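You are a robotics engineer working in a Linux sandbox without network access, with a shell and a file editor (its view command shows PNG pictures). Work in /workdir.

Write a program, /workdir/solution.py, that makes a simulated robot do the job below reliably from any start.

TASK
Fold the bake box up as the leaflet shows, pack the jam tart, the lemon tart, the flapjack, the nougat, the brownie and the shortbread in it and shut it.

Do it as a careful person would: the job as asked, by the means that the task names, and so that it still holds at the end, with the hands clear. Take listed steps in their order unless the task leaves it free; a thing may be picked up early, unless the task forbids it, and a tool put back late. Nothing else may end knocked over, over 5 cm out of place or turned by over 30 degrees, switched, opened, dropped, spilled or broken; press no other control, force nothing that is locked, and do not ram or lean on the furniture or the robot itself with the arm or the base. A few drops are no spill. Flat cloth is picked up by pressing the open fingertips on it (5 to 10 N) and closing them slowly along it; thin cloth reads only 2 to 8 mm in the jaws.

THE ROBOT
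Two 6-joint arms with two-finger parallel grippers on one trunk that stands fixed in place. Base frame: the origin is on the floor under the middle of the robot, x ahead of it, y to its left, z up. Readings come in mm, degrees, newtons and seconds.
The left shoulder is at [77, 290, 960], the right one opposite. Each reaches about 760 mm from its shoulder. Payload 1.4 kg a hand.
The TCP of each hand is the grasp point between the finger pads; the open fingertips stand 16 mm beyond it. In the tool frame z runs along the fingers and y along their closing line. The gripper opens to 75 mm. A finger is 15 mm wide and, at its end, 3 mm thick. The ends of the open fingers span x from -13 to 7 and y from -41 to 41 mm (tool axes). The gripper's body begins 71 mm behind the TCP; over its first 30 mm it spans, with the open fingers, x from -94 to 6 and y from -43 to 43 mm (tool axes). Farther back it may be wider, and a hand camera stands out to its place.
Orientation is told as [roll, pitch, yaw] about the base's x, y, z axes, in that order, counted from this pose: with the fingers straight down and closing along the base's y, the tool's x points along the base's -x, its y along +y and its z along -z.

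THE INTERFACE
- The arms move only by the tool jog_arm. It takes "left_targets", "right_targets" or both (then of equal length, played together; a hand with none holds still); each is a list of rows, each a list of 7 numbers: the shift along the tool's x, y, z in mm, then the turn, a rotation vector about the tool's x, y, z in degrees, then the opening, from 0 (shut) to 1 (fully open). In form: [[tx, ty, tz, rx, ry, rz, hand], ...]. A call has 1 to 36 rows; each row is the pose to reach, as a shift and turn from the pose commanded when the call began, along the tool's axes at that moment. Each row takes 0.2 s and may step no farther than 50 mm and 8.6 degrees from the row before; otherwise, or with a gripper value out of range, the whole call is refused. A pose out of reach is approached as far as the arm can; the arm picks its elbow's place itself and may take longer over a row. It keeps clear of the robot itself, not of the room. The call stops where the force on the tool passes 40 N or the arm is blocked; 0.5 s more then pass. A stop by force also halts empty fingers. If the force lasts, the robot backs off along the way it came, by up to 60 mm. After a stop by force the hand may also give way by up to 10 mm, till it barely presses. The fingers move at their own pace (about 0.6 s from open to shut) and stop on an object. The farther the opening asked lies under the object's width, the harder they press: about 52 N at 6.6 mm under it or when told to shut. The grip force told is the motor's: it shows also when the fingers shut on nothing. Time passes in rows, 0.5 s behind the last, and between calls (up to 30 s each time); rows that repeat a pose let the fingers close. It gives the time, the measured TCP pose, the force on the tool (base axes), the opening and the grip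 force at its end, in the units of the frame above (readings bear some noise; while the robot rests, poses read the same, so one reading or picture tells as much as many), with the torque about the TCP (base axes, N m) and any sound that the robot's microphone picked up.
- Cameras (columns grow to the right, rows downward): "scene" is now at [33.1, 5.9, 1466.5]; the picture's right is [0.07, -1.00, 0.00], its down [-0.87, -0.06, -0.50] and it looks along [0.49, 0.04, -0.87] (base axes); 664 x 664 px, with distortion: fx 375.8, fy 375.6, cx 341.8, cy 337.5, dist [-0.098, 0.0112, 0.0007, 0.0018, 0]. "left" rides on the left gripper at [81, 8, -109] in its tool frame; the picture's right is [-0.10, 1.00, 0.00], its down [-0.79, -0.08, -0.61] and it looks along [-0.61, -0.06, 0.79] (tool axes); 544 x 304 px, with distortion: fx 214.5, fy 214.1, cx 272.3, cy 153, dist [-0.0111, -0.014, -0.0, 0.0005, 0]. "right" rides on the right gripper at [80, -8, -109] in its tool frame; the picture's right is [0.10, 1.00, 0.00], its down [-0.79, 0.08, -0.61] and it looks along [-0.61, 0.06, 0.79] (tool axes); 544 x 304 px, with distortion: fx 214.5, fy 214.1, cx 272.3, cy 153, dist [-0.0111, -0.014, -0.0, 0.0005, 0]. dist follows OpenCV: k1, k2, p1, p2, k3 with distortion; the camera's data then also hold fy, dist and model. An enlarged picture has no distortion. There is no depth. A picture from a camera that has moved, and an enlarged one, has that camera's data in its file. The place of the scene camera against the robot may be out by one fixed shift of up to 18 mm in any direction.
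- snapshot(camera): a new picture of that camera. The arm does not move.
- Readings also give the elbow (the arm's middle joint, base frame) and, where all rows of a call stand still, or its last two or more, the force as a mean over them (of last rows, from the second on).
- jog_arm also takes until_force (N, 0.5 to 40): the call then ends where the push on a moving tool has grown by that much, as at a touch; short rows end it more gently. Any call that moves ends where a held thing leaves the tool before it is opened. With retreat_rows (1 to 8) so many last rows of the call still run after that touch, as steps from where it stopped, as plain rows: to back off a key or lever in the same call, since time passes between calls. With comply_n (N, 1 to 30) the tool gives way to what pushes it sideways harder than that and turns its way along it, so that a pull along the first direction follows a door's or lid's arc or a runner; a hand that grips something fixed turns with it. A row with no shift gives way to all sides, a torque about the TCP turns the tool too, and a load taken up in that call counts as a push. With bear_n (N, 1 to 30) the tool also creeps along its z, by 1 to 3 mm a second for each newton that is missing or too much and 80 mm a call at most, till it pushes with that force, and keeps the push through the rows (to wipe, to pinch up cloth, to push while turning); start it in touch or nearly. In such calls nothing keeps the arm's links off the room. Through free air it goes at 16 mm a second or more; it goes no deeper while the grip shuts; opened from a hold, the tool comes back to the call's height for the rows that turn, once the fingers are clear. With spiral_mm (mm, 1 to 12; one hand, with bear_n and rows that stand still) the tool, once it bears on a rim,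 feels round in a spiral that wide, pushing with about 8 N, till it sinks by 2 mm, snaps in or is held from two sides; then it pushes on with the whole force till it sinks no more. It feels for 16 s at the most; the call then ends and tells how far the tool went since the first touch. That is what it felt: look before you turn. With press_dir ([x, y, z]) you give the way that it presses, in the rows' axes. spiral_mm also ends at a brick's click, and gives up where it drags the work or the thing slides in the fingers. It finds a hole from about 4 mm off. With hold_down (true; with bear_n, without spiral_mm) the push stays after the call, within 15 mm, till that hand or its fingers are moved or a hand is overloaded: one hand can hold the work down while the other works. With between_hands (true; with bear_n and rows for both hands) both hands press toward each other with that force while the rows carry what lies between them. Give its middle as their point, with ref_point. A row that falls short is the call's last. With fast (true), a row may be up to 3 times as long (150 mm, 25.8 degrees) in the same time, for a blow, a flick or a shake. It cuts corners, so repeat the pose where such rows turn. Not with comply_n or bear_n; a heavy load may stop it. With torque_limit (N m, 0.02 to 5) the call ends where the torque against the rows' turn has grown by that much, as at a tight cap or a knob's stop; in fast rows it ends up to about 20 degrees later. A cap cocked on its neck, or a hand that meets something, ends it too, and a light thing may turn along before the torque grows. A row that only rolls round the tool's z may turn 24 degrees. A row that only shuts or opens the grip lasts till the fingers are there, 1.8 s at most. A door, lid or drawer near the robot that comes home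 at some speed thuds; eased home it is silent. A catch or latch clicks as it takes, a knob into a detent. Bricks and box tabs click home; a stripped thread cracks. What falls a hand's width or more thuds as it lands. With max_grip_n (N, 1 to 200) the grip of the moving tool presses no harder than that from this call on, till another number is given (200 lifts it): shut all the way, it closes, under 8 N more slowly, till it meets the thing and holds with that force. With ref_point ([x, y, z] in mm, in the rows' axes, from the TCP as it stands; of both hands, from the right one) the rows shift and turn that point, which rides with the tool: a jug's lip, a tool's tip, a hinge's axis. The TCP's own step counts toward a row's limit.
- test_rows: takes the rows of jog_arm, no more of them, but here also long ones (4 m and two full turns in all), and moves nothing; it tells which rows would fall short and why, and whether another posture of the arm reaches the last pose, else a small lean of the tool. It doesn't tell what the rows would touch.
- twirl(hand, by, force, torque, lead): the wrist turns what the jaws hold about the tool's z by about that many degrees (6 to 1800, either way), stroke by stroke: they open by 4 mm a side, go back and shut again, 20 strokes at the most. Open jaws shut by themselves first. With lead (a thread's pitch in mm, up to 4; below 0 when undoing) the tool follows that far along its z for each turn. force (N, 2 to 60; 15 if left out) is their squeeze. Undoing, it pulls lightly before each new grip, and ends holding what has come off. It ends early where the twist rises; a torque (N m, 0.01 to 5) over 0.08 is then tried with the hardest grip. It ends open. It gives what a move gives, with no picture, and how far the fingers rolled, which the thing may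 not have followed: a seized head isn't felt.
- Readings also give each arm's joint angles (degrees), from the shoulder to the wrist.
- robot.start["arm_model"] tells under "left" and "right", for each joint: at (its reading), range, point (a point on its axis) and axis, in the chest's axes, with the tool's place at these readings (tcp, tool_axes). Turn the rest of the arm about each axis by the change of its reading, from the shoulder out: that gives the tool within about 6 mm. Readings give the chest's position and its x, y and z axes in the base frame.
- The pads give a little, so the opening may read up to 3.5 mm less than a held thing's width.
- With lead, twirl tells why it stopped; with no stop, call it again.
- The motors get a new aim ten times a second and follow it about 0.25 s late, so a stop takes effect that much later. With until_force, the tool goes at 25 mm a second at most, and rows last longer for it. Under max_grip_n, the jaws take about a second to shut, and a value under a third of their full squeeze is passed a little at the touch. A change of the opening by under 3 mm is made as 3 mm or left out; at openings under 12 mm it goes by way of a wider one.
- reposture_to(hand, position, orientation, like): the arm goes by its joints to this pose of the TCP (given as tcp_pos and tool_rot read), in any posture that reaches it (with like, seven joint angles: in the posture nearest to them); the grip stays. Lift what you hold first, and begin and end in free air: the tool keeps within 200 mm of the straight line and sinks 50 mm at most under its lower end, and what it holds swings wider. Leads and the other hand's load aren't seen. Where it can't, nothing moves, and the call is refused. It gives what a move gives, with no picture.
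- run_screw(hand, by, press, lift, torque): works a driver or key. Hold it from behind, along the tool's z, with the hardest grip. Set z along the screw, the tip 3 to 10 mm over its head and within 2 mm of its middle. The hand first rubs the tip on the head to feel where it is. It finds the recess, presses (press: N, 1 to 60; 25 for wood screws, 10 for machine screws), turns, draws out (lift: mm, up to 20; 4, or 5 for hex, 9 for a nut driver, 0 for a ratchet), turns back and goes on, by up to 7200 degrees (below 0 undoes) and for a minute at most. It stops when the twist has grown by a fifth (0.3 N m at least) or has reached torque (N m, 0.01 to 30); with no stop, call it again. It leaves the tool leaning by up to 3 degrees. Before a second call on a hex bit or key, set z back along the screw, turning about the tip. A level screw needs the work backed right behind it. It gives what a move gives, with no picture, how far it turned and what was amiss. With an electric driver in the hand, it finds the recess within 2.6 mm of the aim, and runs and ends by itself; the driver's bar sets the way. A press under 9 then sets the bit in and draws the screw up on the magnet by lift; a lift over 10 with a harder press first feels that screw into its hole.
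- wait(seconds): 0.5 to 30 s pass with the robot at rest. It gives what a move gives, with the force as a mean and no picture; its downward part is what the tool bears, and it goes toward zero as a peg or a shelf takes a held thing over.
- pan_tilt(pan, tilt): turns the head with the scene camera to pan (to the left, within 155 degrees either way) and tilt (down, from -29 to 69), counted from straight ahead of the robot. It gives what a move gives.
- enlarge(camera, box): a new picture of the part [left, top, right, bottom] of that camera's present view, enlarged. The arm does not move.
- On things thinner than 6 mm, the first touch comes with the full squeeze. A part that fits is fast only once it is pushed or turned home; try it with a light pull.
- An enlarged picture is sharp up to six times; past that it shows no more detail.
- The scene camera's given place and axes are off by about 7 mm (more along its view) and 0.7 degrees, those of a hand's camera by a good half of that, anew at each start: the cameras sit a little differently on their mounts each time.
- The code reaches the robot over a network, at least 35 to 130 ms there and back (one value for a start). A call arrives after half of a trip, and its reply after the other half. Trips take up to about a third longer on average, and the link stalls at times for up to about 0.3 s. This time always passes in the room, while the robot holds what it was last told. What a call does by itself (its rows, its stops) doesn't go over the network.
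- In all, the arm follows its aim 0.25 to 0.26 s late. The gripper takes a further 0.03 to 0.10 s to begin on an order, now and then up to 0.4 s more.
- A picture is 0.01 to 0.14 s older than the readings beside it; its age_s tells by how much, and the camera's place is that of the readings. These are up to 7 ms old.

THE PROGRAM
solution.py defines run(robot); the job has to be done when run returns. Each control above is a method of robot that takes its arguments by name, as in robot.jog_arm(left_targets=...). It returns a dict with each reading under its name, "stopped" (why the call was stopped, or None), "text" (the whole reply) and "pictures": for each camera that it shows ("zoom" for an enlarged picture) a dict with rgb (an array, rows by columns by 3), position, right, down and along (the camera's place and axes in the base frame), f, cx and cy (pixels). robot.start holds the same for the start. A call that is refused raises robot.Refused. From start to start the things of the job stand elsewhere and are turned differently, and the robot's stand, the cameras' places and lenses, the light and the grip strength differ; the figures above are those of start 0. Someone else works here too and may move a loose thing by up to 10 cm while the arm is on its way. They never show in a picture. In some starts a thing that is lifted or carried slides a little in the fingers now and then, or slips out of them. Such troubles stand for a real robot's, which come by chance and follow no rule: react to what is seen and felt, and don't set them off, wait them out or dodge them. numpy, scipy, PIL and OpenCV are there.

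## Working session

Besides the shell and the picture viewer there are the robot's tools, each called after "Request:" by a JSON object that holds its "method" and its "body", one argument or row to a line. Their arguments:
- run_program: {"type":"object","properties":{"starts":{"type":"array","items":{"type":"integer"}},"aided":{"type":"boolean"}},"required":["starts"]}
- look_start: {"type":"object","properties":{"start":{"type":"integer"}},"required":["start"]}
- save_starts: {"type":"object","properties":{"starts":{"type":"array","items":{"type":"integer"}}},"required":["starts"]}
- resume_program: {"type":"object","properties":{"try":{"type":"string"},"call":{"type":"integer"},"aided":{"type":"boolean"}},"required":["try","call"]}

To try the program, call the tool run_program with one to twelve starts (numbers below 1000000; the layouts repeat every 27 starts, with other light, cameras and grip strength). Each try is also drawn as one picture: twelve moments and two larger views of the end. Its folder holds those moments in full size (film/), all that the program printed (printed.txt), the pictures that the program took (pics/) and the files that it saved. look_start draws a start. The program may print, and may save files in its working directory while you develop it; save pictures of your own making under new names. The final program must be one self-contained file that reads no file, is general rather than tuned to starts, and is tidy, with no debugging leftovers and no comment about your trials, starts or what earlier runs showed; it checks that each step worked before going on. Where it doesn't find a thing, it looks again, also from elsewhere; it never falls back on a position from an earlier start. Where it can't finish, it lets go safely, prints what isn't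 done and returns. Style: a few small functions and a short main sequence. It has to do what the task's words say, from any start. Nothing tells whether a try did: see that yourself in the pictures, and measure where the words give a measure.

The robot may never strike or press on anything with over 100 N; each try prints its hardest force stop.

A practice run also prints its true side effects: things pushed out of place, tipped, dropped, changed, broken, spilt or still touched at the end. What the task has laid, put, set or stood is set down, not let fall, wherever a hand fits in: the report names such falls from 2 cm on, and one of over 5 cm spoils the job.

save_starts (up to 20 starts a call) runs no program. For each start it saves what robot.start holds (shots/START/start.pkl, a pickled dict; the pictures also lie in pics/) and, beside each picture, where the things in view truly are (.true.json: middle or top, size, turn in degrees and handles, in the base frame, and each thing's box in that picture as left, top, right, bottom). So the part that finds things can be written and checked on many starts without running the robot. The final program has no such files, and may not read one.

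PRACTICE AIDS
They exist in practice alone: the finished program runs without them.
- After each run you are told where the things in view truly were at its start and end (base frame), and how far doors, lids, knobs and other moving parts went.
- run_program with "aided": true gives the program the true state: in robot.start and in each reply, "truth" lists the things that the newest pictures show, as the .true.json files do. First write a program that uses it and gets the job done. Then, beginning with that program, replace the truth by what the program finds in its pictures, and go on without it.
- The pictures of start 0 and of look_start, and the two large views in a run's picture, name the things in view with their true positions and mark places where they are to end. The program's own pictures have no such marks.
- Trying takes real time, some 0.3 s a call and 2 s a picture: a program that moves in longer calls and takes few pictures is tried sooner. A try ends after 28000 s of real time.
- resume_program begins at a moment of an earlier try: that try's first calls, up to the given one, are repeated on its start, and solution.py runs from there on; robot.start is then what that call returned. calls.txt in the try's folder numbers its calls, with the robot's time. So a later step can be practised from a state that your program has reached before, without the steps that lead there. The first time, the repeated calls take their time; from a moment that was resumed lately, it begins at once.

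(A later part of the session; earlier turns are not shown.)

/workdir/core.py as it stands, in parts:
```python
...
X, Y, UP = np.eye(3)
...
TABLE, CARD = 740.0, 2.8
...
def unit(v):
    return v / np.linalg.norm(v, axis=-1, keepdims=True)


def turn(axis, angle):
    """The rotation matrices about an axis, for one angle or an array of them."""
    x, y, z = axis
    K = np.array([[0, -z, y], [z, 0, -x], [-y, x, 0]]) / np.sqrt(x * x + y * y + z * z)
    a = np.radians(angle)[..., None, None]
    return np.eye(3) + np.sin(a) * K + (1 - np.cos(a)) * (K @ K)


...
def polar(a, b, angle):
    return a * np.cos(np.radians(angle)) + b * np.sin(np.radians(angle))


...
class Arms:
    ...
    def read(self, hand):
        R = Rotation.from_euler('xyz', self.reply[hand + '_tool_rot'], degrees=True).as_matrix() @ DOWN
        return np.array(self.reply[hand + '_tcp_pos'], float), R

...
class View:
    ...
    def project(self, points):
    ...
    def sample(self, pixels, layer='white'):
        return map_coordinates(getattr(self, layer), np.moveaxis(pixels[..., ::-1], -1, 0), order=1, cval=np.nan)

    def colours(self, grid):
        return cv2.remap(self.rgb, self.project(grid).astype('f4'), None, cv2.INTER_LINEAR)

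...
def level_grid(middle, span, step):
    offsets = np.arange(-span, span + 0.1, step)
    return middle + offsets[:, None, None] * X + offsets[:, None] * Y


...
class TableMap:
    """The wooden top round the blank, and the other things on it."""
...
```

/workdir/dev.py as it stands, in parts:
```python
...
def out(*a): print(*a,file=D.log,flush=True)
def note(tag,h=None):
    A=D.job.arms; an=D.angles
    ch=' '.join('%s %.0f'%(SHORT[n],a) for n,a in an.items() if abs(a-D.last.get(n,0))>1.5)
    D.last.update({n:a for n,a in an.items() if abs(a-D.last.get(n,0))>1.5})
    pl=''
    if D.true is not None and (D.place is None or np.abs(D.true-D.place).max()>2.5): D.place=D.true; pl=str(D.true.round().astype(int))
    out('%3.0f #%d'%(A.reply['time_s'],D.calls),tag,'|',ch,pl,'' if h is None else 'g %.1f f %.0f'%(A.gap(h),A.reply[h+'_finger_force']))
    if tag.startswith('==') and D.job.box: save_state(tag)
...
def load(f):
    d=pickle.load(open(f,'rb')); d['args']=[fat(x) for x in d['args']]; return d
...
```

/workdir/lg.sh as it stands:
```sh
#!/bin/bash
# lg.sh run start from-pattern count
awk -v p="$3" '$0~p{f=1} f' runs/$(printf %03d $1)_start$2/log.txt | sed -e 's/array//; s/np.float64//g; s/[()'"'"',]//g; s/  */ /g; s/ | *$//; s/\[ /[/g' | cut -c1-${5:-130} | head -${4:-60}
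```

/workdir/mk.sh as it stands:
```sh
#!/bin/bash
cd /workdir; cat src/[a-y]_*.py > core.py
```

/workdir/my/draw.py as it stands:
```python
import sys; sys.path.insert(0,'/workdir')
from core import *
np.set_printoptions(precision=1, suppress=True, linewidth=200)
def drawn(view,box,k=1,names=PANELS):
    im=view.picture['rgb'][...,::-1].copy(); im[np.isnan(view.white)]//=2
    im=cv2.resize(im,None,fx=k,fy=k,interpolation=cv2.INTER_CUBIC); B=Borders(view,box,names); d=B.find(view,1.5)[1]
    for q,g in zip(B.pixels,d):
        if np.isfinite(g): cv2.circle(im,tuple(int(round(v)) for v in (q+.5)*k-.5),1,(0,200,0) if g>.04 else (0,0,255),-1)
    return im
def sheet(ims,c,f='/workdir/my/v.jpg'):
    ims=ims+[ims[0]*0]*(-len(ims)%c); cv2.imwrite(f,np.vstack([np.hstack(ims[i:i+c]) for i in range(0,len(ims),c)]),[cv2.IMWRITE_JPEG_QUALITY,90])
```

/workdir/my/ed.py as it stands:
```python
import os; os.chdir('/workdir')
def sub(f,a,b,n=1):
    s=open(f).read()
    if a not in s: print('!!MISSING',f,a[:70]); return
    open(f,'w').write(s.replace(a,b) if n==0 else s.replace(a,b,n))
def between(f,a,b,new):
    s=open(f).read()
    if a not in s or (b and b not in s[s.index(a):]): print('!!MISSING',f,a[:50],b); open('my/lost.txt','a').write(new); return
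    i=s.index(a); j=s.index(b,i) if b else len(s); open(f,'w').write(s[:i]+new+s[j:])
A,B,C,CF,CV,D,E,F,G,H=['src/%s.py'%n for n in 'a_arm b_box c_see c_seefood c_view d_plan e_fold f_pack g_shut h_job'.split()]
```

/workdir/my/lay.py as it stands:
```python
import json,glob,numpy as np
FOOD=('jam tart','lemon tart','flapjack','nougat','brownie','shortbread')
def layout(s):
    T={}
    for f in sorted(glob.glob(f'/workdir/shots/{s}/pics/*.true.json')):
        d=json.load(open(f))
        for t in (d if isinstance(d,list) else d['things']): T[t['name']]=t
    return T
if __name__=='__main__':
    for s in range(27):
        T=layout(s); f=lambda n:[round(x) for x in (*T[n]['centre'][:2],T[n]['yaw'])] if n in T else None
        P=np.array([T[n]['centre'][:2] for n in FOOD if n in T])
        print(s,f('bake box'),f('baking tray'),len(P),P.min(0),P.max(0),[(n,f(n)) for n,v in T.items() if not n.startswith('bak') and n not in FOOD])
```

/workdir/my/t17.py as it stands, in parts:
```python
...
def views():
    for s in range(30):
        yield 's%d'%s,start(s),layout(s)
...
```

View /workdir/start0/pics/000_scene.png

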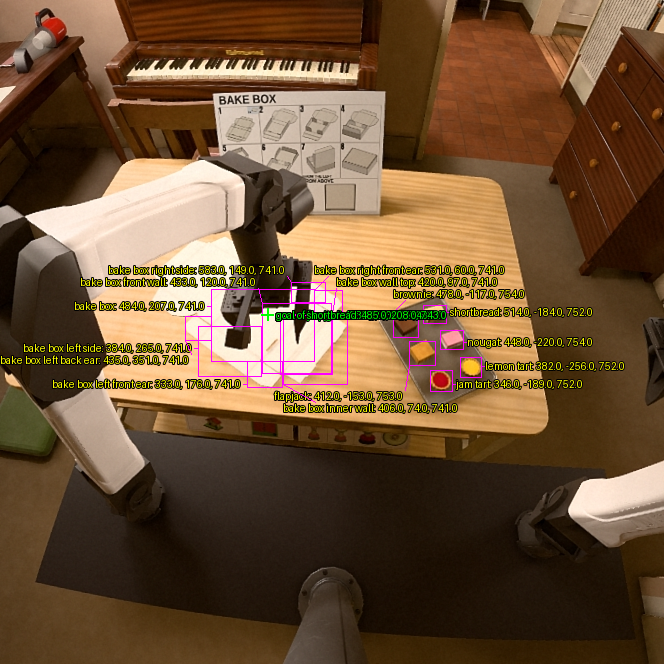

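```bash
cd /workdir && cat src/c_see.py; ls runs | tail -30; ls runs/06[45]*/*food.pkl | wc -l
```

```text
def edge_table():
    """Points along the panels' edges and slots: their panel, place and way out, and whether the card is cut there."""
    rows = []
    slots = [np.array([(u, -66.7), (u + 35, -66.7), (u + 35, -71.6), (u, -71.6)]) for u in (-68, 33)]
    for index, outline in [(i, panel[3]) for i, panel in enumerate(PANELS.values())] + [(0, slot) for slot in slots]:
        for a, b in zip(outline, np.roll(outline, -1, 0)):
            count, out = int(np.linalg.norm(b - a) / 6), unit(np.array([b[1] - a[1], a[0] - b[0]]))
            for point in a + np.outer((np.arange(count) + 0.5) / max(count, 1), b - a):
                beyond = [i for i, panel in enumerate(PANELS.values())
                          if cv2.pointPolygonTest(panel[3].astype('f4'), point + out, False) > 0]
                rows.append((index, (*point, 0), (*out, 0), beyond in ([], [index]), beyond == [index]))
    return [np.array(column) for column in zip(*rows)]


EDGE_PANEL, EDGE_POINT, EDGE_OUT, EDGE_CUT, EDGE_SLOT = edge_table()
CONVEX = [ConvexHull(panel[3]).equations for panel in PANELS.values()]


def on_panels(names):
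    return np.array([name in names for name in PANELS])[EDGE_PANEL]


def edges(box):
    """The edge points of the box, their ways out and their panels' normals."""
    R, t = (np.array(x)[EDGE_PANEL] for x in zip(*map(box.frame, PANELS)))
    return (R @ EDGE_POINT[..., None])[..., 0] + t, (R @ EDGE_OUT[..., None])[..., 0], R[..., 2]


def first_hit(box, eye, points):
    """How far along the ray to each point the box is met: 1 at the point, infinite where it is missed."""
    nearest = np.full(len(points), np.inf)
    for name, sides in zip(PANELS, CONVEX):
        R, t = box.frame(name)
        start, rays = (eye - t) @ R, (points - eye) @ R
        far = -start[2] / np.where(rays[:, 2] == 0, 1e-9, rays[:, 2])
        inside = ((start + far[:, None] * rays)[:, :2] @ sides[:, :2].T + sides[:, 2]).max(1) < 0.3
        nearest = np.where(inside & (far > 0), np.minimum(nearest, far), nearest)
    return nearest


SHADE = 0.35


class View:
    """A picture and its camera's true place. white is high on card and low on wood and cut edges."""

    def __init__(self, picture):
        self.picture, self.eye = picture, np.array(picture['position'], float)
        self.axes = np.array([picture['right'], picture['down'], picture['along']], float)
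        self.rgb = gaussian_filter(picture['rgb'].astype('f4'), (0.7, 0.7, 0))
        self.white, self.shade = (self.rgb[..., 2] + 4) / (self.rgb[..., 0] + 35), -SHADE * np.log(self.rgb[..., 0] + 20)

    def moved(self, shift, R, pivot=0):
        """This view with its camera turned about the pivot and then shifted."""
        view = copy.copy(self)
        view.eye, view.axes = pivot + shift + R @ (self.eye - pivot), self.axes @ R.T
        return view

    def along_with(self, old, new):
        """This view, moved as a box moves from its old place to its new one."""
        return self.moved(new.at(0, 0) - old.at(0, 0), turn(UP, new.place[2] - old.place[2]), old.at(0, 0))

    def depth(self, points):
        return (points - self.eye) @ self.axes[2]

    def project(self, points):
        x, y, z = np.moveaxis((points - self.eye) @ self.axes.T, -1, 0)
        x, y = np.clip([x, y] / np.maximum(z, 1), -1.7, 1.7)
        k1, k2, p1, p2, _ = self.picture.get('dist', np.zeros(5))
        r2, f = x * x + y * y, self.picture['f']
        k = 1 + k1 * r2 + k2 * r2 * r2
        x, y = x * k + 2 * p1 * x * y + p2 * (r2 + 2 * x * x), y * k + p1 * (r2 + 2 * y * y) + 2 * p2 * x * y
        return np.stack([x * f + self.picture['cx'], y * self.picture.get('fy', f) + self.picture['cy']], -1)

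    def sample(self, pixels, layer='white'):
        return map_coordinates(getattr(self, layer), np.moveaxis(pixels[..., ::-1], -1, 0), order=1, cval=np.nan)

    def colours(self, grid):
        return cv2.remap(self.rgb, self.project(grid).astype('f4'), None, cv2.INTER_LINEAR)

    def blank_out(self, groups):
        """Leaves out what these groups of points cover."""
        mask = np.zeros(self.white.shape, 'u1')
        for points in groups:
            if np.sum(self.depth(points) > 25) > 2:
                cv2.fillConvexPoly(mask, cv2.convexHull(self.project(points[self.depth(points) > 25]).astype('i4')), 1)
        self.white = np.where(cv2.dilate(mask, np.ones((11, 11))) > 0, np.nan, self.white)


class Borders:
    """The places where a view should show card ending: white card at a cut edge or against the table, or a steep face's shade."""

    def __init__(self, view, box, names=PANELS):
        points, outs, normals = edges(box)
        index = np.tile(np.nonzero(on_panels(names) & (view.depth(points) > 40) & np.isfinite(view.sample(view.project(points))))[0], 2)
        face = np.repeat([CARD / 2, -CARD / 2], len(index) // 2)
        points, outs, normals = points[index] + face[:, None] * normals[index], outs[index], normals[index]
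        far = np.linalg.norm(points - view.eye, axis=1)[:, None]
        rays, pixel = (points - view.eye) / far, far / view.picture['f']
        runs = np.cross(outs, normals)
        across = unit(np.cross(rays, runs))
        across *= np.sign(np.sum(across * (outs * -np.sum(rays * normals, 1)[:, None] + normals * np.sum(rays * outs, 1)[:, None]), 1)
                          * face)[:, None]
        cut = EDGE_CUT[index] & (-np.sum(rays * outs, 1) * CARD > 1.2 * pixel[:, 0])
        facing = np.sum(rays * normals, 1) * face < 0
        inner, here, outer = first_hit(box, view.eye, np.vstack([points + k * across for k in (-3, 0, 4)])).reshape(3, -1)
        keep = np.isfinite(inner) & (np.minimum(inner, here) > 1 - 14 / far[:, 0])
        steep = facing & (normals[:, 2] * np.sign(face) < 0.85)
        keep &= np.where(EDGE_SLOT[index], face > 0, cut | steep | (facing & np.isinf(outer)))
        pixels = view.project(points)
        spacing = view.project(points + 6 * runs) - pixels + 1e-9
        keep &= index % np.ceil(4 / np.linalg.norm(spacing, axis=1)) == 0
        normals = unit(spacing)[:, ::-1] * [1, -1]
        normals *= np.sign(np.sum(normals * (view.project(points + across) - pixels), 1))[:, None]
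        self.index, self.points, self.pixels, self.normals, self.steep, self.plain = (
            x[keep] for x in (index, points, pixels, normals, steep, cut | np.isinf(outer) | EDGE_SLOT[index]))
        lengths = np.clip(np.linalg.norm(spacing[keep], axis=1), 4, 12)
        crowd = np.maximum(0, 1 - cdist(self.pixels, self.pixels) / lengths[:, None]) * (self.normals @ self.normals.T > 0.7)
        self.weights = lengths / 6 / crowd.sum(1)

    def slopes(self, view, box, pivot, creases):
        """By how many pixels the borders move with the box's place, the camera's pose and the creases' angles."""
        def about(axis, point):
            return np.radians(np.cross(axis, self.points - point))
        still = 0 * self.points
        moves = [still + X, still + Y, about(UP, box.at(0, 0))] + [still - a for a in np.eye(3)] + [about(-a, pivot) for a in np.eye(3)]
        for name in creases:
            middle, out, inward = box.crease(name)
            moves.append(about(np.cross(out, inward), middle) * on_panels(family(name))[self.index, None])
        return np.sum((view.project(self.points + moves) - self.pixels) * self.normals, -1).T

    def find(self, view, reach):
        """How far off the clearest drop in whiteness or shade lies, in pixels, and how clear it is; nan where hidden."""
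        steps = np.arange(-reach - 1.5, reach + 1.6, 0.5)
        pixels, steps = self.pixels[:, None] + steps[:, None] * self.normals[:, None], steps[2:-2]
        profiles = np.array([view.sample(pixels) * self.plain[:, None], view.sample(pixels, 'shade') * self.steep[:, None]])
        drops = (profiles[..., :-4] - profiles[..., 4:]).max(0)
        best = np.nan_to_num(drops * np.exp(-0.5 * (steps / (reach + 1)) ** 2))[:, 1:-1].argmax(1) + 1
        a, b, c = (drops[np.arange(len(best)), best + k] for k in (-1, 0, 1))
        return steps[best] + 0.25 * np.clip((a - c) / np.minimum(a - 2 * b + c, -1e-6), -2, 2), b + 0 * drops.sum(1)

    def evidence(self, view, reach=1.5):
        """For each border point in sight, its share of the picture's edges: counted against it where the picture shows none."""
        drops = self.find(view, reach)[1]
        return (self.weights * np.clip(drops / 0.04 - 1, np.where(EDGE_CUT[self.index] & self.plain, -1, -0.2), 1))[np.isfinite(drops)]


def edge_maps(view, radius):
    """For eight directions, how clearly the whiteness drops that way within the radius of each pixel."""
    slopes, disc = np.gradient(gaussian_filter(view.white, 0.8)), cv2.getStructuringElement(cv2.MORPH_ELLIPSE, (2 * radius + 1,) * 2)
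    drops = [-2.5 * (np.cos(a) * slopes[1] + np.sin(a) * slopes[0]) - 1.5 * np.hypot(*slopes) for a in np.arange(8) * np.pi / 4]
    maps = [cv2.blur(cv2.dilate(np.clip(np.nan_to_num(drop) / 0.025 - 0.3, 0, 1).astype('f4'), disc), (radius | 1,) * 2) for drop in drops]
    return np.pad(np.where(np.isnan(view.white), 0.4, maps), ((0, 0), (1, 1), (1, 1)), constant_values=0.4)


def likely_places(view, box, span, turn_span, names):
    """The box at the places near its own that fit the view, best first."""
    borders, step, middle = Borders(view, box, names), np.clip(span / 9, 3, 12), box.at(0, 0)
    maps = edge_maps(view, int(0.8 * step * view.picture['f'] / np.linalg.norm(middle - view.eye)) + 1)
    shifts, scores, places = level_grid(0, span, step).reshape(-1, 3), [], []
    for yaw in np.arange(-turn_span, turn_span + 0.1, step / 2.5):
        pixels = view.project((borders.points - middle) @ turn(UP, yaw).T + middle + shifts[:, None])
        column, row = np.moveaxis(np.clip(pixels + 1.5, 0, np.array(maps.shape[:0:-1]) - 1).astype(int), -1, 0)
        way = np.round((np.degrees(np.arctan2(*borders.normals.T[::-1])) - yaw) / 45).astype(int) % 8
        scores += list(maps[way, row, column].sum(1) - 2 * np.linalg.norm(shifts, axis=1) / span)
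        places += list(box.place + shifts + yaw * UP)
    scores, places = np.array(scores), np.array(places)
    for _ in range(4):
        yield box.but(place=places[scores.argmax()])
        scores[np.linalg.norm((places - places[scores.argmax()]) * [1, 1, 2], axis=1) < 3.5 * step] = -np.inf


def support(views, box, names=PANELS, reach=1.5):
    """The evidence of all the views for these panels' borders."""
    return np.concatenate([Borders(view, box, names).evidence(view, reach) for view in views])


def agreement(views, box, names=PANELS, reach=1.5):
    """The share of the borders in sight that the views confirm; near a half when hardly any are in sight."""
    evidence = support(views, box, names, reach)
    return 0.5 + 0.5 * evidence.sum() / (np.abs(evidence).sum() + 8)


def likely_angles(views, box, names):
    """The box with those angles of a chain of creases that fit the views, best first."""
    ranges = [np.arange(-45.0 if name in EARS else 0, 110, 3.3 * len(names)) for name in names]
    angles = np.array(list(itertools.product(*ranges)))
    options = [box.but(dict(zip(names, row))) for row in angles]
    scores = np.array([support(views, option, family(names[0]), 2.5 * len(names)).sum() for option in options])
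    for _ in range(2 * len(names)):
        yield options[scores.argmax()]
        scores[np.abs(angles - angles[scores.argmax()]).max(1) < 12] = -np.inf


def refine(views, box, slack, loose=(), names=PANELS, reaches=(6, 6, 4, 2.5, 1.5)):
    """Fits the loose creases and, within their slack, the box's place and each camera's pose to the borders in the views."""
    def state(x):
        poses, turns = x[3:len(slack)].reshape(-1, 2, 3), x[len(slack):]
        return ([view.moved(shift, spun(spin), pivot) for view, (shift, spin) in zip(views, poses)],
                box.but({name: box.angles[name] + by for name, by in zip(loose, turns)}, box.place + x[:3]))
    loose, pivot = sorted({*loose, *box.loose()}), box.at(0, 60)
    spread = np.r_[slack, [5] * len(loose)]
    x = 0 * spread
    for reach in reaches:
        (cameras, model), parts = state(x * spread), []
        for camera, own in zip(cameras, np.eye(len(views))):
            borders = Borders(camera, model, names)
            slopes, (offsets, drops) = borders.slopes(camera, model, pivot, loose), borders.find(camera, reach)
            parts.append((np.c_[slopes[:, :3], np.kron(own, slopes[:, 3:9]), slopes[:, 9:]] * spread,
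                          np.nan_to_num(offsets), borders.weights * (drops > 0.04)))
        (slopes, offsets, weights), step = map(np.concatenate, zip(*parts)), 0 * x
        for _ in range(5):
            weighted = slopes.T * weights / (4 + (5 * (slopes @ step - offsets) / reach) ** 2)
            step = np.linalg.solve(weighted @ slopes + np.eye(len(x)), weighted @ offsets - x)
        x += step
    return state(x * spread)


def match(views, box, slack, names=(), span=24, turn_span=6):
    """Fits the box to the views: first the panels that cannot have turned far, then the named creases."""
    def merit(fit):
        return support(*fit, steady).sum() - 10 * np.linalg.norm((fit[1].place - box.place)[:2]) / span
    steady = PANELS.keys() - {child for name in names for child in family(name)}
    fits = [refine(views[:1], guess, slack[:9], (), steady, (12, 8) * (span > 50) + (6, 6, 4, 2.5, 1.5))
            for guess in (box, *likely_places(views[0], box, span, turn_span, steady))]
    return match_creases(*refine(views, max(fits, key=merit)[1], slack, (), steady, (8, 6, 4, 2.5, 1.5)), slack, names)


def match_creases(views, box, slack, names):
    """Fits the named creases anew, whatever their angles were thought to be."""
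    def merit(fit):
        return support(*fit).sum() - 0.1 * sum(abs(fit[1].angles[name] - box.angles[name]) for name in names)
    best = box
    for name in names:
        if PANELS[name][0] not in names:
            linked = [child for child in family(name) if child in names]
            guesses = [best, *likely_angles(views, best, linked)]
            views, best = max((refine(views, guess, np.array(slack) / 2, linked, reaches=(5, 3, 1.5)) for guess in guesses), key=merit)
    return views, best


def level_grid(middle, span, step):
    offsets = np.arange(-span, span + 0.1, step)
    return middle + offsets[:, None, None] * X + offsets[:, None] * Y


def opened(mask, size):
    return cv2.morphologyEx(np.uint8(mask), cv2.MORPH_OPEN, np.ones((size, size)))


def filled(mask):
    """The convex hull of each patch of a mask."""
    hulls = [cv2.convexHull(patch) for patch in cv2.findContours(np.uint8(mask), cv2.RETR_EXTERNAL, cv2.CHAIN_APPROX_SIMPLE)[0]]
    return cv2.drawContours(np.zeros(mask.shape, 'u1'), hulls, -1, 1, -1) > 0


def depth_in(mask):
    """How far inside a mask of 4 mm cells each cell lies; below 0 outside it."""
    inside, outside = (np.minimum(cv2.distanceTransform(np.uint8(part), cv2.DIST_L2, 5), 250) for part in (mask, ~mask))
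    return 4 * (inside - outside)


class TableMap:
    """The wooden top round the blank, and the other things on it."""

    def __init__(self, view, blank):
        self.grid = grid = level_grid((500, 100, TABLE), 700, 4)
        colours = np.log(cv2.GaussianBlur(view.colours(grid), (0, 0), 1) + 10)
        warmth, light = colours[..., 0] - colours[..., 2], colours[..., 0]
        away = -depth_in(np.isfinite(first_hit(blank, view.eye, grid.reshape(-1, 3))).reshape(light.shape))
        ring = (away > 20) & (away < 70)
        free = opened((warmth > 0.35 * np.median(warmth[ring])) & (light > np.median(light[ring]) - 0.4) | (away < 14), 5)
        labels = cv2.connectedComponents(opened(free, 11))[1]
        self.top = depth_in(filled(labels == np.median(labels[away < 0])))
        self.things = depth_in(filled(opened((self.top > 20) & (free == 0) & np.isfinite(view.sample(view.project(grid))), 4)))

    def lookup(self, field, points):
        return map_coordinates(field, np.moveaxis(points - self.grid[0, 0, :2], -1, 0) / 4, order=1, cval=-99)

    def on_top(self, points):
        return self.lookup(self.top, points)

    def free(self, points, overhang):
        """Above 0 at the points (x, y) that are on the top, or nearly, and clear of the other things."""
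        return self.lookup(np.minimum(self.top + overhang, -self.things - 25), points)
063_start16
063_start19
063_start2
063_start21
063_start22
063_start24
063_start25
063_start4
063_start6
063_start7
064_start0
064_start18
064_start19
064_start2
064_start21
064_start24
064_start4
064_start6
065_start27
065_start28
065_start30
065_start32
065_start33
065_start36
065_start37
065_start38
065_start50
065_start53
066_start37
066_start53
22
```

```bash
cd /workdir && ls runs/06[45]*/*food.pkl | tr '\n' ' '; ./lg.sh 65 36 '== pack' 70 150; cat my/t17.py | head -30; cat my/t8.py | head -20
```

```text
runs/065_start36/073_food.pkl runs/065_start36/074_food.pkl runs/065_start36/076_food.pkl runs/065_start36/077_food.pkl runs/065_start36/079_food.pkl runs/065_start36/080_food.pkl runs/065_start36/082_food.pkl runs/065_start36/083_food.pkl runs/065_start36/085_food.pkl runs/065_start36/086_food.pkl runs/065_start36/088_food.pkl runs/065_start36/089_food.pkl runs/065_start36/091_food.pkl runs/065_start36/092_food.pkl runs/065_start36/094_food.pkl runs/065_start36/095_food.pkl runs/065_start36/097_food.pkl runs/065_start36/098_food.pkl runs/065_start36/100_food.pkl runs/065_start36/101_food.pkl runs/065_start36/103_food.pkl runs/065_start36/104_food.pkl 1310 #517 == pack jam tart
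1322 #522 food73 ja[5 -8 0] sh[15 -12 3] no[2 -9 -3] le[9 -10 0] fl[15 -9 -2] br[-345 295 -6] | BW 20 LID -0 
1322 #522 picks {left: 20 right: 20}
1322 #522 plan 20 left 270 20 None
1331 #525 food74 ja[8 -12 0]
1335 #528 felt 4.9
1340 #531 took jam tart 0 20 | g 35.3 f 6
1347 #534 look75 0.79 [7 -6 -1] z1.1 t0.3
1350 #537 put | g 34.6 f 8
1353 #538 == pack lemon tart
1359 #541 food76 sh[15 -12 3] no[2 -9 -3] le[9 -10 0] fl[15 -9 -2] br[-346 293 -6] ja[10 -2 0]
1359 #541 picks {left: 17 right: 20}
1359 #541 plan 25 left 0 15 None
1369 #544 food77 le[17 -11 0]
1373 #547 felt 7.0
1378 #550 took lemon tart 345 30 | g 35.3 f 5
1383 #553 look78 0.65 [17 -3 -1] z3.9 t0.6
1387 #556 put | g 35.3 f 5
1390 #557 == pack flapjack
1393 #560 food79 sh[15 -13 -2] no[1 -9 -4] br[-345 295 -7] fl[15 -9 -3] le[9 -4 0] ja[10 -2 0]
1393 #560 picks {left: 14 right: 18}
1393 #560 plan 17 right 90 10 None
1402 #563 food80 fl[3 -11 -3]
1406 #566 felt -0.9
1411 #569 took flapjack 0 10 | g 32.3 f 3
1416 #572 look81 0.71 [6 -4 -1] z-1.0 t0.3
1419 #575 put | g 32.3 f 3
1422 #576 == pack nougat
1428 #579 food82 sh[15 -13 -2] no[2 -10 0] br[-132 -151 -15] le[9 -5 0] fl[3 -1 89] ja[10 -2 0]
1428 #579 picks {left: 4 right: 20}
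1428 #579 plan 23 right 90 25 None
1436 #582 food83 no[33 -43 -88]
1440 #585 felt -1.0
1445 #588 took nougat 90 25 | g 0.0 f 12
1445 #588 TROUBLE the nougat is not in the fingers
1453 #595 survey84 0.84 [7 -5 -1] z0.0 t0.0
1453 #595 == pack nougat
1453 #597 food85 sh[15 -13 -2] no[2 -10 0] br[-132 -151 -15] le[9 -5 0] fl[3 -1 89] ja[10 -2 0]
1453 #597 picks {left: 4 right: 20}
1453 #597 plan 23 right 90 25 None
1462 #600 food86 no[33 -42 -88]
1466 #603 felt -0.7
1472 #606 took nougat 90 25 | g 0.0 f 17
1472 #606 TROUBLE the nougat is not in the fingers
1480 #613 survey87 0.82 [7 -5 -1] z0.0 t0.0
1480 #613 == pack nougat
1480 #615 food88 sh[15 -13 -1] no[2 -10 0] br[-346 293 -7] le[9 -5 0] fl[3 -1 89] ja[10 -2 0]
1480 #615 picks {left: 4 right: 20}
1480 #615 plan 23 right 90 25 None
1489 #618 food89 no[34 -44 -64]
1494 #621 felt -0.4
1499 #624 took nougat 0 25 | g 0.0 f 10
1499 #624 TROUBLE the nougat is not in the fingers
1507 #631 survey90 0.79 [7 -5 -1] z0.0 t0.0
1507 #631 == pack nougat
1507 #633 food91 sh[15 -13 -1] no[2 -9 -1] br[-346 293 -7] le[9 -5 0] fl[3 -1 89] ja[10 -2 0]
1507 #633 picks {left: 10 right: 20}
1507 #633 plan 23 right 90 25 None
1517 #636 food92 no[0 -10 -1]
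1520 #639 felt -1.2
1525 #642 took nougat 0 25 | g 27.1 f 4
1530 #645 look93 0.98 [7 -1 -1] z1.1 t0.1
1534 #648 put | g 26.7 f 3
1536 #649 == pack brownie
1543 #652 food94 sh[15 -13 -1] br[-345 295 -7] le[9 -5 0] fl[-3 -17 89] ja[11 -2 0]
1543 #652 picks {left: -5 right: -12}
1543 #652 plan 15 left 270 0 None
1549 #655 food95 br[-347 324 -11]
1552 #658 felt 5.8 | BW 0 LBE 94 LLW 84 [311 157 -13 0] 
1558 #661 took brownie 270 -20 | BW 5 LBE 92 g 0.0 f 18
from t8 import *
from dev import load
import glob
def views():
    for s in range(30):
        yield 's%d'%s,start(s),layout(s)
def hviews():
    for s in range(30):
        st=pickle.load(open(f'/workdir/shots/{s}/start.pkl','rb'))
        class Rb: start=st
        A=Arms(Rb)
        for h in HANDS:
            v=View(st['pictures'][h]); v.blank_out(arm_parts(h,A.pose(h))[:3]); yield '%s%d'%(h[0],s),v,layout(s)
if __name__=='__main__':
    C={n:[] for n in FOOD}
    for (v,b),r in zip(pickle.load(open('blanks.pkl','rb')),sorted(glob.glob('/workdir/runs/063*'))):
        T=layout(int(r.split('start')[1])); tb=Box((*T['bake box']['centre'][:2],T['bake box']['yaw'])); v=v.along_with(b,tb)
        for n in FOOD:
            p=np.array(T[n]['centre'])+9*UP; C[n].append(np.median(v.colours(level_grid(p,6,2)).reshape(-1,3),0))
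    for n in FOOD:
        L=np.log(np.array(C[n])+10); print(n,np.median(C[n],0),'light sd %.2f'%L.mean(1).std(),'chroma sd',(100*(L-L.mean(1)[:,None]).std(0)))
    print(layout(18)['jam tart'],layout(18)['nougat'])
    print({n:sorted({tuple(layout(s)[n]['size']) for s in range(30)}) for n in FOOD})
from draw import *
import pickle,time
from lay import layout
def start(s):
    st=pickle.load(open(f'/workdir/shots/{s}/start.pkl','rb')); pic=st['pictures']['scene']
    class Rb: start=st
    A=Arms(Rb); v=View(pic)
    v.blank_out(arm_parts('left',A.pose('left'))+arm_parts('right',A.pose('right')))
    return v
if __name__=='__main__':
  ims=[]
  for s in range(0,30):
    v=start(s); T=layout(s)
    col=lambda p:np.array([np.median(v.sample(v.project(np.array(p)+np.array(list(itertools.product(range(-8,9,4),range(-8,9,4),[0])))),v.rgb[...,k])) for k in range(3)]).astype(int)
    P=np.array([T[n]['centre'] for n in FOOD]); c=P.mean(0)
    if s%3==1: print(s,*[col(p+9*UP) for p in P],'tray',col(P[:4].mean(0)-9*UP))
    g=np.stack(np.meshgrid(np.arange(130,-130,-1.5),np.arange(130,-130,-1.5),[0],indexing='ij'),-1)[:,:,0]+c
    q=v.project(g).astype('f4'); ims.append(cv2.remap(v.picture['rgb'],q[...,0],q[...,1],1)[...,::-1])
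  sheet(ims,10)
```

```bash
cd /workdir && cat > my/f1.py <<'E'
import sys; sys.path.insert(0,'/workdir')
from dev import *
ims=[]
for n in (82,83,74,80):
    d=load('/workdir/runs/065_start36/%03d_food.pkl'%n); v=d['args'][0]; im=v.picture['rgb'][...,::-1].copy()
    for k,s in d['args'][1].items(): cv2.circle(im,tuple(v.project(s[:3]+18*UP).astype(int).tolist()),4,(0,255,0),1)
    ims.append(im)
a=cv2.resize(ims[0],(int(ims[0].shape[1]*640/ims[0].shape[0]),640)); b=cv2.resize(np.vstack(ims[1:]),(382,640))
cv2.imwrite('/workdir/my/v.jpg',np.hstack([a,b]))
E
python3 my/f1.py
```

```text
(no output)
```

View /workdir/my/v.jpg

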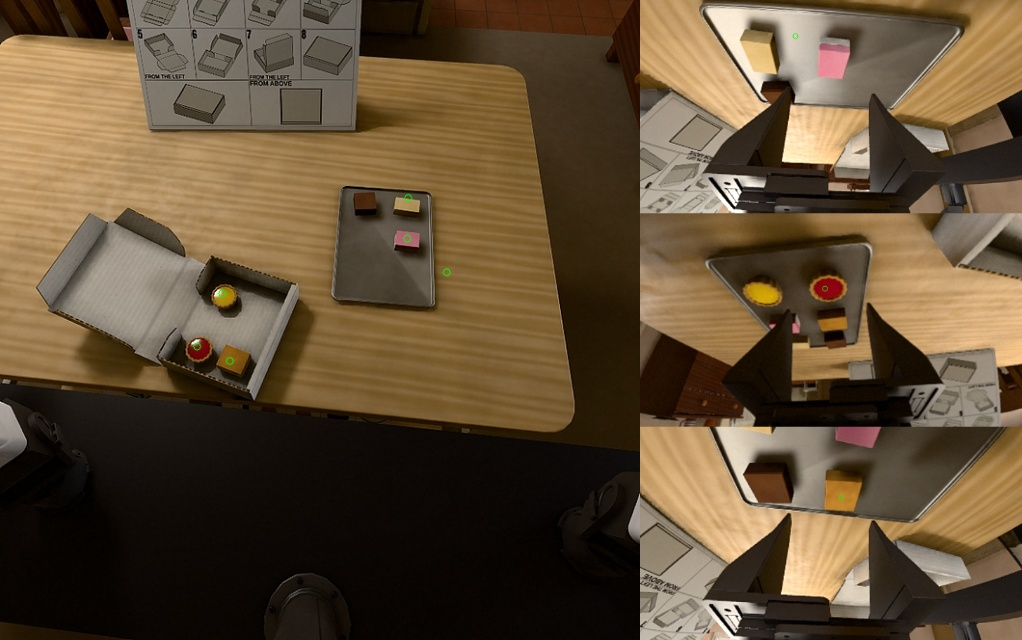

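```bash
cd /workdir && cp -r src my/src_v6 && cat > src/c_seefood.py <<'E'


class Pastry(NamedTuple):
    length: float
    width: float
    height: float
    colour: tuple
    slot: tuple


FOOD = {'jam tart': Pastry(42, 41, 17, (172, 8, 26), (-49, 29)), 'lemon tart': Pastry(42, 41, 17, (240, 194, 30), (49, 29)),
        'flapjack': Pastry(42, 36, 18, (207, 143, 56), (-49, -27)), 'nougat': Pastry(40, 30, 20, (240, 152, 166), (0, 30)),
        'brownie': Pastry(38, 38, 20, (95, 55, 30), (49, -27)), 'shortbread': Pastry(44, 28, 17, (240, 206, 138), (0, -24))}
TRAY = TABLE + 4


def unlikeness(shades, name):
    """How far these shades are from a pastry's colour, whatever the light's strength. The tarts' fillings may shine."""
    shines = (0, 40, 90)[:3 if 'tart' in name else 1]
    lit = [np.log(np.minimum(light * np.add(FOOD[name].colour, shine), 255) + 40) for light in (0.55, 0.7, 0.85, 1, 1.25) for shine in shines]
    return np.min([np.linalg.norm(shades - x - 0.6 * (shades - x).mean(-1, keepdims=True), axis=-1) for x in lit], 0)


def find_food(view, allowed):
    """The spots of the pastries in sight where allowed: each is a lone patch of its colour that has its outline."""
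    grid, fits, spots = level_grid((450, 0, TRAY + 18), 450, 3), [], {}
    shades = np.log(view.colours(grid) + 40)
    smooth = cv2.blur(shades, (5, 5)) + 0 * view.sample(view.project(grid))[..., None]
    steps = [np.roll(smooth, np.rint(11 * polar(X, Y, angle)[:2]).astype(int), (0, 1)) for angle in range(0, 360, 15)] - smooth
    apart = np.nan_to_num(np.sort(np.sum(steps * unit(np.nansum(steps, 0) + 1e-6), -1), 0)[[5, 13]].min(0), nan=-1)
    for name in FOOD:
        scores = np.minimum(2 * apart, 0.4 + 0.1 * apart) - 1.5 * cv2.blur(unlikeness(shades, name), (7, 7)) - 9 * (allowed(grid[..., :2]) < 0)
        for _ in range(3):
            near = grid.reshape(-1, 3)[scores.argmax()]
            scores[np.linalg.norm(grid - near, axis=2) < 30] = -9
            fits.append((*fit_pastry(view, name, near, 12), name))
    for score, spot, name in sorted(fits, key=lambda fit: -fit[0]):
        note((name, score, spot))
        if score > 0 and name not in spots and all(np.linalg.norm((spot - taken)[:2]) > 24 for taken in spots.values()):
            spots[name] = spot
    return spots


def fit_pastry(view, name, near, span):
    """The spot (x, y, z of its foot, yaw) at which a pastry's outline fits the view best, after a score that is above 0 if it is there."""
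    length, width, height = FOOD[name][:3]
    foot, round_ = np.array([*near[:2], TRAY]), 'tart' in name
    corners = np.array([width / 2 * polar(X, Y, angle) for angle in range(0, 360, 45)] if round_
                       else list(itertools.product((-length / 2, length / 2), (-width / 2, width / 2), [0])))
    shifts, fits = level_grid(0, span, 1.5).reshape(-1, 1, 3), []
    unlike = unlikeness(np.log(view.colours(level_grid(foot + height * UP, 8, 4).reshape(-1, 3) + shifts) + 40), name).mean(1)
    for yaw in range(0, 1 if round_ else 180, 5):
        low = foot + corners @ turn(UP, yaw).T
        high = view.eye + (low + height * UP - view.eye) * (view.eye[2] - TRAY) / (view.eye[2] - TRAY - height)
        outline = np.vstack([low, high])[ConvexHull(np.vstack([low, high])[:, :2]).vertices]
        runs = np.repeat(np.roll(outline, -1, 0) - outline, 5, 0)
        points = np.repeat(outline, 5, 0) + runs * np.tile(np.arange(0.1, 1, 0.2), len(outline))[:, None] + shifts
        inner, outer = (np.log(view.colours(points + k * unit(np.cross(runs, UP))) + 40) for k in (-2, 2))
        scores = np.average(np.sqrt(np.minimum(np.linalg.norm(inner - outer, axis=2), 0.8)), 1, np.linalg.norm(runs, axis=1)) - 0.3 * unlike
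        fits.append((scores.max() - unlike[scores.argmax()] - 0.25, *(foot + shifts[scores.argmax(), 0]), yaw))
    return max(fits)[0], np.array(max(fits)[1:])
E
./mk.sh; cat > my/f2.py <<'E'
import os; os.environ['OMP_NUM_THREADS']=os.environ['OPENBLAS_NUM_THREADS']='1'
from t17 import *
import core
from multiprocessing import Pool
def cases():
    for (v,b),r in zip(pickle.load(open('blanks.pkl','rb')),sorted(glob.glob('/workdir/runs/063*'))):
        yield r[-2:],v,{n:np.array(t['centre']) for n,t in layout(int(r.split('start')[1])).items() if n in FOOD},TableMap(v,b).on_top
    for t,v,T in views():
        yield t,v,{n:np.array(x['centre']) for n,x in T.items() if n in FOOD},lambda p:np.minimum(np.minimum(p[...,0]-215,700-p[...,0]),400-np.abs(p[...,1]))
    for n in (73,76,79,82,94,97):
        d=load('/workdir/runs/065_start36/%03d_food.pkl'%n); yield 'e%d'%n,d['args'][0],{k:x[:3] for k,x in d['food'].items()},lambda p:np.minimum(np.minimum(p[...,0]-215,700-p[...,0]),400-np.abs(p[...,1]))
CS=list(cases())
def one(i):
    tag,v,T,al=CS[i]; L=[]; core.note=L.append; t0=time.process_time()
    F=find_food(v,al); out=[]
    for n in FOOD:
        t=T[n]; vis=np.isfinite(v.sample(v.project(level_grid(t+9*UP,25,25)))).all()
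        tr=[s for m,s,p in L if m==n and np.hypot(*(p[:2]-t[:2]))<38]; fa=[(s,''.join(k[:2] for k in FOOD if np.hypot(*(p[:2]-T[k][:2]))<38)) for m,s,p in L if m==n and np.hypot(*(p[:2]-t[:2]))>=38]
        res='ok' if n in F and np.hypot(*(F[n][:2]-t[:2]))<38 else 'F' if n in F else 'M'
        out.append((tag,n,vis,res,max(tr+[-1]),max([f for f in fa if not f[1]]+[(-1,'')])[0],max([f for f in fa if f[1]]+[(-1,'')]),time.process_time()-t0))
    return out
R=sum(Pool(2).map(one,range(len(CS))),[])
print('cpu',R[0][-1])
for n in FOOD:
    r=[x for x in R if x[1]==n]; v=[x for x in r if x[2]]
    print(n,len(v),'true',np.percentile([x[4] for x in v],[0,10,50])*100,'bg',np.percentile([x[5] for x in r],[50,90,100])*100,'oth',np.percentile([x[6][0] for x in r],[50,90,100])*100,*['%s%s%s(%.2f %.2f %.2f%s)'%(x[0],x[3],'V'*int(x[2]),x[4],x[5],*x[6]) for x in r if x[3]=='F' or x[3]=='M' and x[2]][:8])
E
cd my && time python3 f2.py
```

```text
Traceback (most recent call last):
  File "/workdir/my/f2.py", line 12, in <module>
    CS=list(cases())
  File "/workdir/my/f2.py", line 7, in cases
    yield r[-2:],v,{n:np.array(t['centre']) for n,t in layout(int(r.split('start')[1])).items() if n in FOOD},TableMap(v,b).on_top
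                                                                                                              ~~~~~~~~^^^^^
  File "/workdir/core.py", line 652, in __init__
    away = -depth_in(np.isfinite(first_hit(blank, view.eye, grid.reshape(-1, 3))).reshape(light.shape))
                                 ~~~~~~~~~^^^^^^^^^^^^^^^^^^^^^^^^^^^^^^^^^^^^^^
  File "/workdir/core.py", line 415, in first_hit
    R, t = box.frame(name)
           ~~~~~~~~~^^^^^^
  File "/workdir/core.py", line 330, in frame
    if name not in self.frames:
                   ^^^^^^^^^^^
AttributeError: 'Box' object has no attribute 'frames'. Did you mean: 'frame'?

real	0m1.109s
user	0m0.834s
sys	0m0.220s
```

```bash
cd /workdir/my && sed -i "s/TableMap(v,b).on_top/TableMap(v,Box(b.place)).on_top/" f2.py && time python3 f2.py
```

```text
cpu 1.970312093
jam tart 44 true [ 4.5 12.3 21.8] bg [-100.   -13.    20.7] oth [ 4.7 23.  28.5]
lemon tart 43 true [-100.    18.1   28.2] bg [-100.   -16.8   32. ] oth [15.3 21.  23.5] s14FV(-1.00 0.32 0.21sh) s19F(-1.00 -0.11 0.15fl)
flapjack 43 true [-100.    12.9   26.5] bg [-1.6 20.2 29. ] oth [ 4.9 21.9 28.5] t1FV(0.13 -0.06 0.26br) 25FV(0.17 0.21 -0.01le) s0FV(0.21 0.22 0.19br) s1FV(0.13 -0.15 0.23br) s2FV(0.28 0.29 0.11le) s19F(0.25 0.27 -1.00) s29FV(0.19 0.25 0.07le) e82MV(-1.00 -0.01 -1.00)
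nougat 42 true [16.7 25.3 36.1] bg [-9.   1.5  9.4] oth [-100.    -5.8   20.1]
brownie 44 true [-100.     0.2   24. ] bg [-0.5 21.6 27.1] oth [-21.8   3.8  10. ] t1MV(0.24 -1.00 -0.00no) t4FV(0.08 -1.00 0.08ja) s1FV(0.04 0.25 0.04no) s3MV(-0.06 -0.01 -0.30le) s5FV(0.27 0.27 -1.00) s6FV(-0.01 0.26 -1.00) s9FV(0.05 -1.00 0.07ja) s12F(-0.10 -0.11 0.02no)
shortbread 41 true [22.3 30.4 42.1] bg [12.  21.6 25.5] oth [-100.    -5.9   12.6] s11F(-1.00 0.13 -1.00) s28F(0.13 0.23 -1.00)
real	0m47.875s
user	1m24.312s
sys	0m2.072s
```

```bash
cd /workdir/my && cat > f3.py <<'E'
exec(open('f2.py').read().split('CS=list')[0])
C={n:[] for n in FOOD}; W=[]
for tag,v,T,al in cases():
    g=level_grid((450,0,TABLE),450,10); c=v.colours(g); ok=(al(g[...,:2])>0)&np.isfinite(v.sample(v.project(g)))&(c[...,0]>1.25*c[...,2]); w=np.percentile(c[ok],60,axis=0); W.append(w)
    for n in FOOD:
        if np.isfinite(v.sample(v.project(level_grid(T[n]+9*UP,25,25)))).all():
            s,p=fit_pastry(v,n,T[n],21); C[n].append((np.median(v.colours(level_grid(p[:3]+FOOD[n].height*UP,8,2)).reshape(-1,3),0),w))
W=np.array(W); print('wood',np.percentile(W,[0,50,100],axis=0))
for n in FOOD:
    c,w=np.array(C[n]).transpose(1,0,2)
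    for k,x in (('raw',c),('nrm',c/w*np.median(W,0))):
        L=np.log(x+40); print(n,k,np.median(x,0),'light',100*np.percentile(L.mean(1)-np.median(L.mean(1)),[0,10,90,100]),'chroma sd',(100*(L-L.mean(1)[:,None]).std(0)))
E
python3 f3.py
```

```text
wood [[135.2 104.2  61.3]
 [200.9 161.8 106.3]
 [254.1 217.2 170.7]]
jam tart raw [167.1   5.4  22. ] light [-18.9  -9.2   9.5  22.6] chroma sd [ 9.1 12.2  5.6]
jam tart nrm [166.6   5.4  24.3] light [-7.3 -5.5 12.2 28.3] chroma sd [ 6.  10.   4.8]
lemon tart raw [242.1 188.2  40.5] light [-37.5 -22.7  16.7  22.5] chroma sd [ 8.1  6.7 14.3]
lemon tart nrm [235.  190.8  46.4] light [-16.   -8.4   8.3  15.5] chroma sd [ 8.8  8.2 16.9]
flapjack raw [203.8 139.1  51.2] light [-36.5 -30.6  16.8  20.5] chroma sd [4.1 1.9 5.6]
flapjack nrm [200.  138.9  51.2] light [-17.4  -6.    6.3  13.1] chroma sd [3.2 2.9 6. ]
nougat raw [244.  147.  158.3] light [-30.  -27.3  11.3  15.2] chroma sd [4.  1.8 3.1]
nougat nrm [234.4 149.1 159.7] light [-14.4  -8.8   9.6  12.5] chroma sd [2.4 2.8 2.8]
brownie raw [107.1  61.4  30.2] light [-28.3 -27.8  17.5  24.5] chroma sd [3.9 1.5 5. ]
brownie nrm [108.1  61.9  31. ] light [-15.5  -7.1   9.1  12.1] chroma sd [3.5 1.8 5.2]
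shortbread raw [239.9 195.  133.5] light [-27.  -26.6  13.5  16.6] chroma sd [4.2 1.2 4.2]
shortbread nrm [225.5 199.2 136.1] light [-13.5  -8.5  10.4  11.8] chroma sd [2.6 1.  2.7]
```

```bash
cd /workdir && PYTHONPATH=my python3 - <<'E'
from ed import *
between(CF,"FOOD = {","def fit_pastry",'''FOOD = {'jam tart': Pastry(42, 41, 17, (167, 6, 24), (-49, 29)), 'lemon tart': Pastry(42, 41, 17, (235, 191, 30), (49, 29)),
        'flapjack': Pastry(42, 36, 18, (200, 139, 51), (-49, -27)), 'nougat': Pastry(40, 30, 20, (234, 149, 160), (0, 30)),
        'brownie': Pastry(38, 38, 20, (108, 62, 31), (49, -27)), 'shortbread': Pastry(44, 28, 17, (226, 199, 136), (0, -24))}
TRAY, WOOD = TABLE + 4, np.array([201, 162, 106])


def balanced(view):
    """The view with its colours as logarithms, in the light in which the table's wood has its usual colour."""
    view, colours = copy.copy(view), view.colours(level_grid((450, 0, TABLE), 350, 10)[14:-14])
    light = np.percentile(np.vstack([colours[colours[..., 0] > 1.25 * colours[..., 2] + 9], WOOD]), 60, axis=0) / WOOD
    view.rgb = np.log(view.rgb / light + 40).astype('f4')
    return view


def unlikeness(shades, name):
    """How far these shades are from a pastry's colour. The tarts' fillings may shine."""
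    off = np.array([shades - np.log(np.minimum(np.add(FOOD[name].colour, shine), 255) + 40) for shine in (0, 40, 90)[:3 if 'tart' in name else 1]])
    return np.min(np.linalg.norm(off - 0.6 * off.mean(-1, keepdims=True), axis=-1) + 0.04 * np.arange(len(off))[:, None, None], 0)


def find_food(view, allowed, before):
    """The spots of the pastries in sight: each is a lone patch with its colour and outline, most likely where it was before."""
    view, grid, fits, spots = balanced(view), level_grid((450, 0, TRAY + 18), 450, 3), [], {}
    shades = view.colours(grid)
    smooth = cv2.blur(shades, (5, 5)) + 0 * view.sample(view.project(grid))[..., None]
    steps = [np.roll(smooth, np.rint(11 * polar(X, Y, angle)[:2]).astype(int), (0, 1)) for angle in range(0, 360, 15)] - smooth
    apart = np.nan_to_num(np.sort(np.sum(steps * unit(np.nansum(steps, 0) + 1e-6), -1), 0)[[3, 13]].min(0), nan=-1)
    for name in FOOD:
        scores = np.minimum(2 * apart, 0.35 + 0.1 * apart) - cv2.blur(unlikeness(shades, name), (7, 7)) - 9 * (allowed(grid[..., :2]) < 0)
        for _ in range(4):
            near = grid.reshape(-1, 3)[scores.argmax()]
            scores[np.linalg.norm(grid - near, axis=2) < 30] = -9
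            score, spot = fit_pastry(view, name, near, 12)
            fits.append((score + np.interp(np.linalg.norm((spot - before[name])[:2]), [10, 30, 120, 160], [0.1, 0, 0, -0.1]) if name in before else score, spot, name))
    for score, spot, name in sorted(fits, key=lambda fit: -fit[0]):
        note((name, score, spot))
        if score > 0 and name not in spots and all(np.linalg.norm((spot - taken)[:2]) > 24 for taken in spots.values()):
            spots[name] = spot
    return spots


''')
sub(CF,"unlikeness(np.log(view.colours(level_grid(foot + height * UP, 8, 4).reshape(-1, 3) + shifts) + 40), name)","unlikeness(view.colours(level_grid(foot + height * UP, 8, 4).reshape(-1, 3) + shifts), name)")
sub(CF,"(np.log(view.colours(points + k * unit(np.cross(runs, UP))) + 40) for","(view.colours(points + k * unit(np.cross(runs, UP))) for")
E
./mk.sh; cd my; sed -i 's/find_food(v,al)/find_food(v,al,{})/' f2.py; python3 f2.py
```

```text
cpu 1.965725996
jam tart 44 true [ 8.8 13.2 22.1] bg [-62.6 -26.7 -14.5] oth [-23.3 -13.4  -6.5]
lemon tart 43 true [-100.     4.9   19.9] bg [-40.2  -7.   21.6] oth [-5.   1.8 13.5] s14FV(-1.00 0.22 0.04sh) e73MV(-0.02 -0.07 -0.04fl) e76MV(-0.03 -0.07 -0.04fl)
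flapjack 43 true [18.5 22.1 30.1] bg [-23.3  -6.6  10.7] oth [-5.2  8.4 15.4]
nougat 42 true [-100.    21.4   35.5] bg [-20.5  -0.2   8.1] oth [ 9.1 16.5 19.3] e97MV(-1.00 -0.04 0.09sh)
brownie 44 true [14.  18.2 29.3] bg [-1.7 11.9 17.1] oth [-19.5 -11.    6.1]
shortbread 41 true [20.  29.3 42.5] bg [-0.2 22.2 24.4] oth [-100.     7.4   18.3]
```

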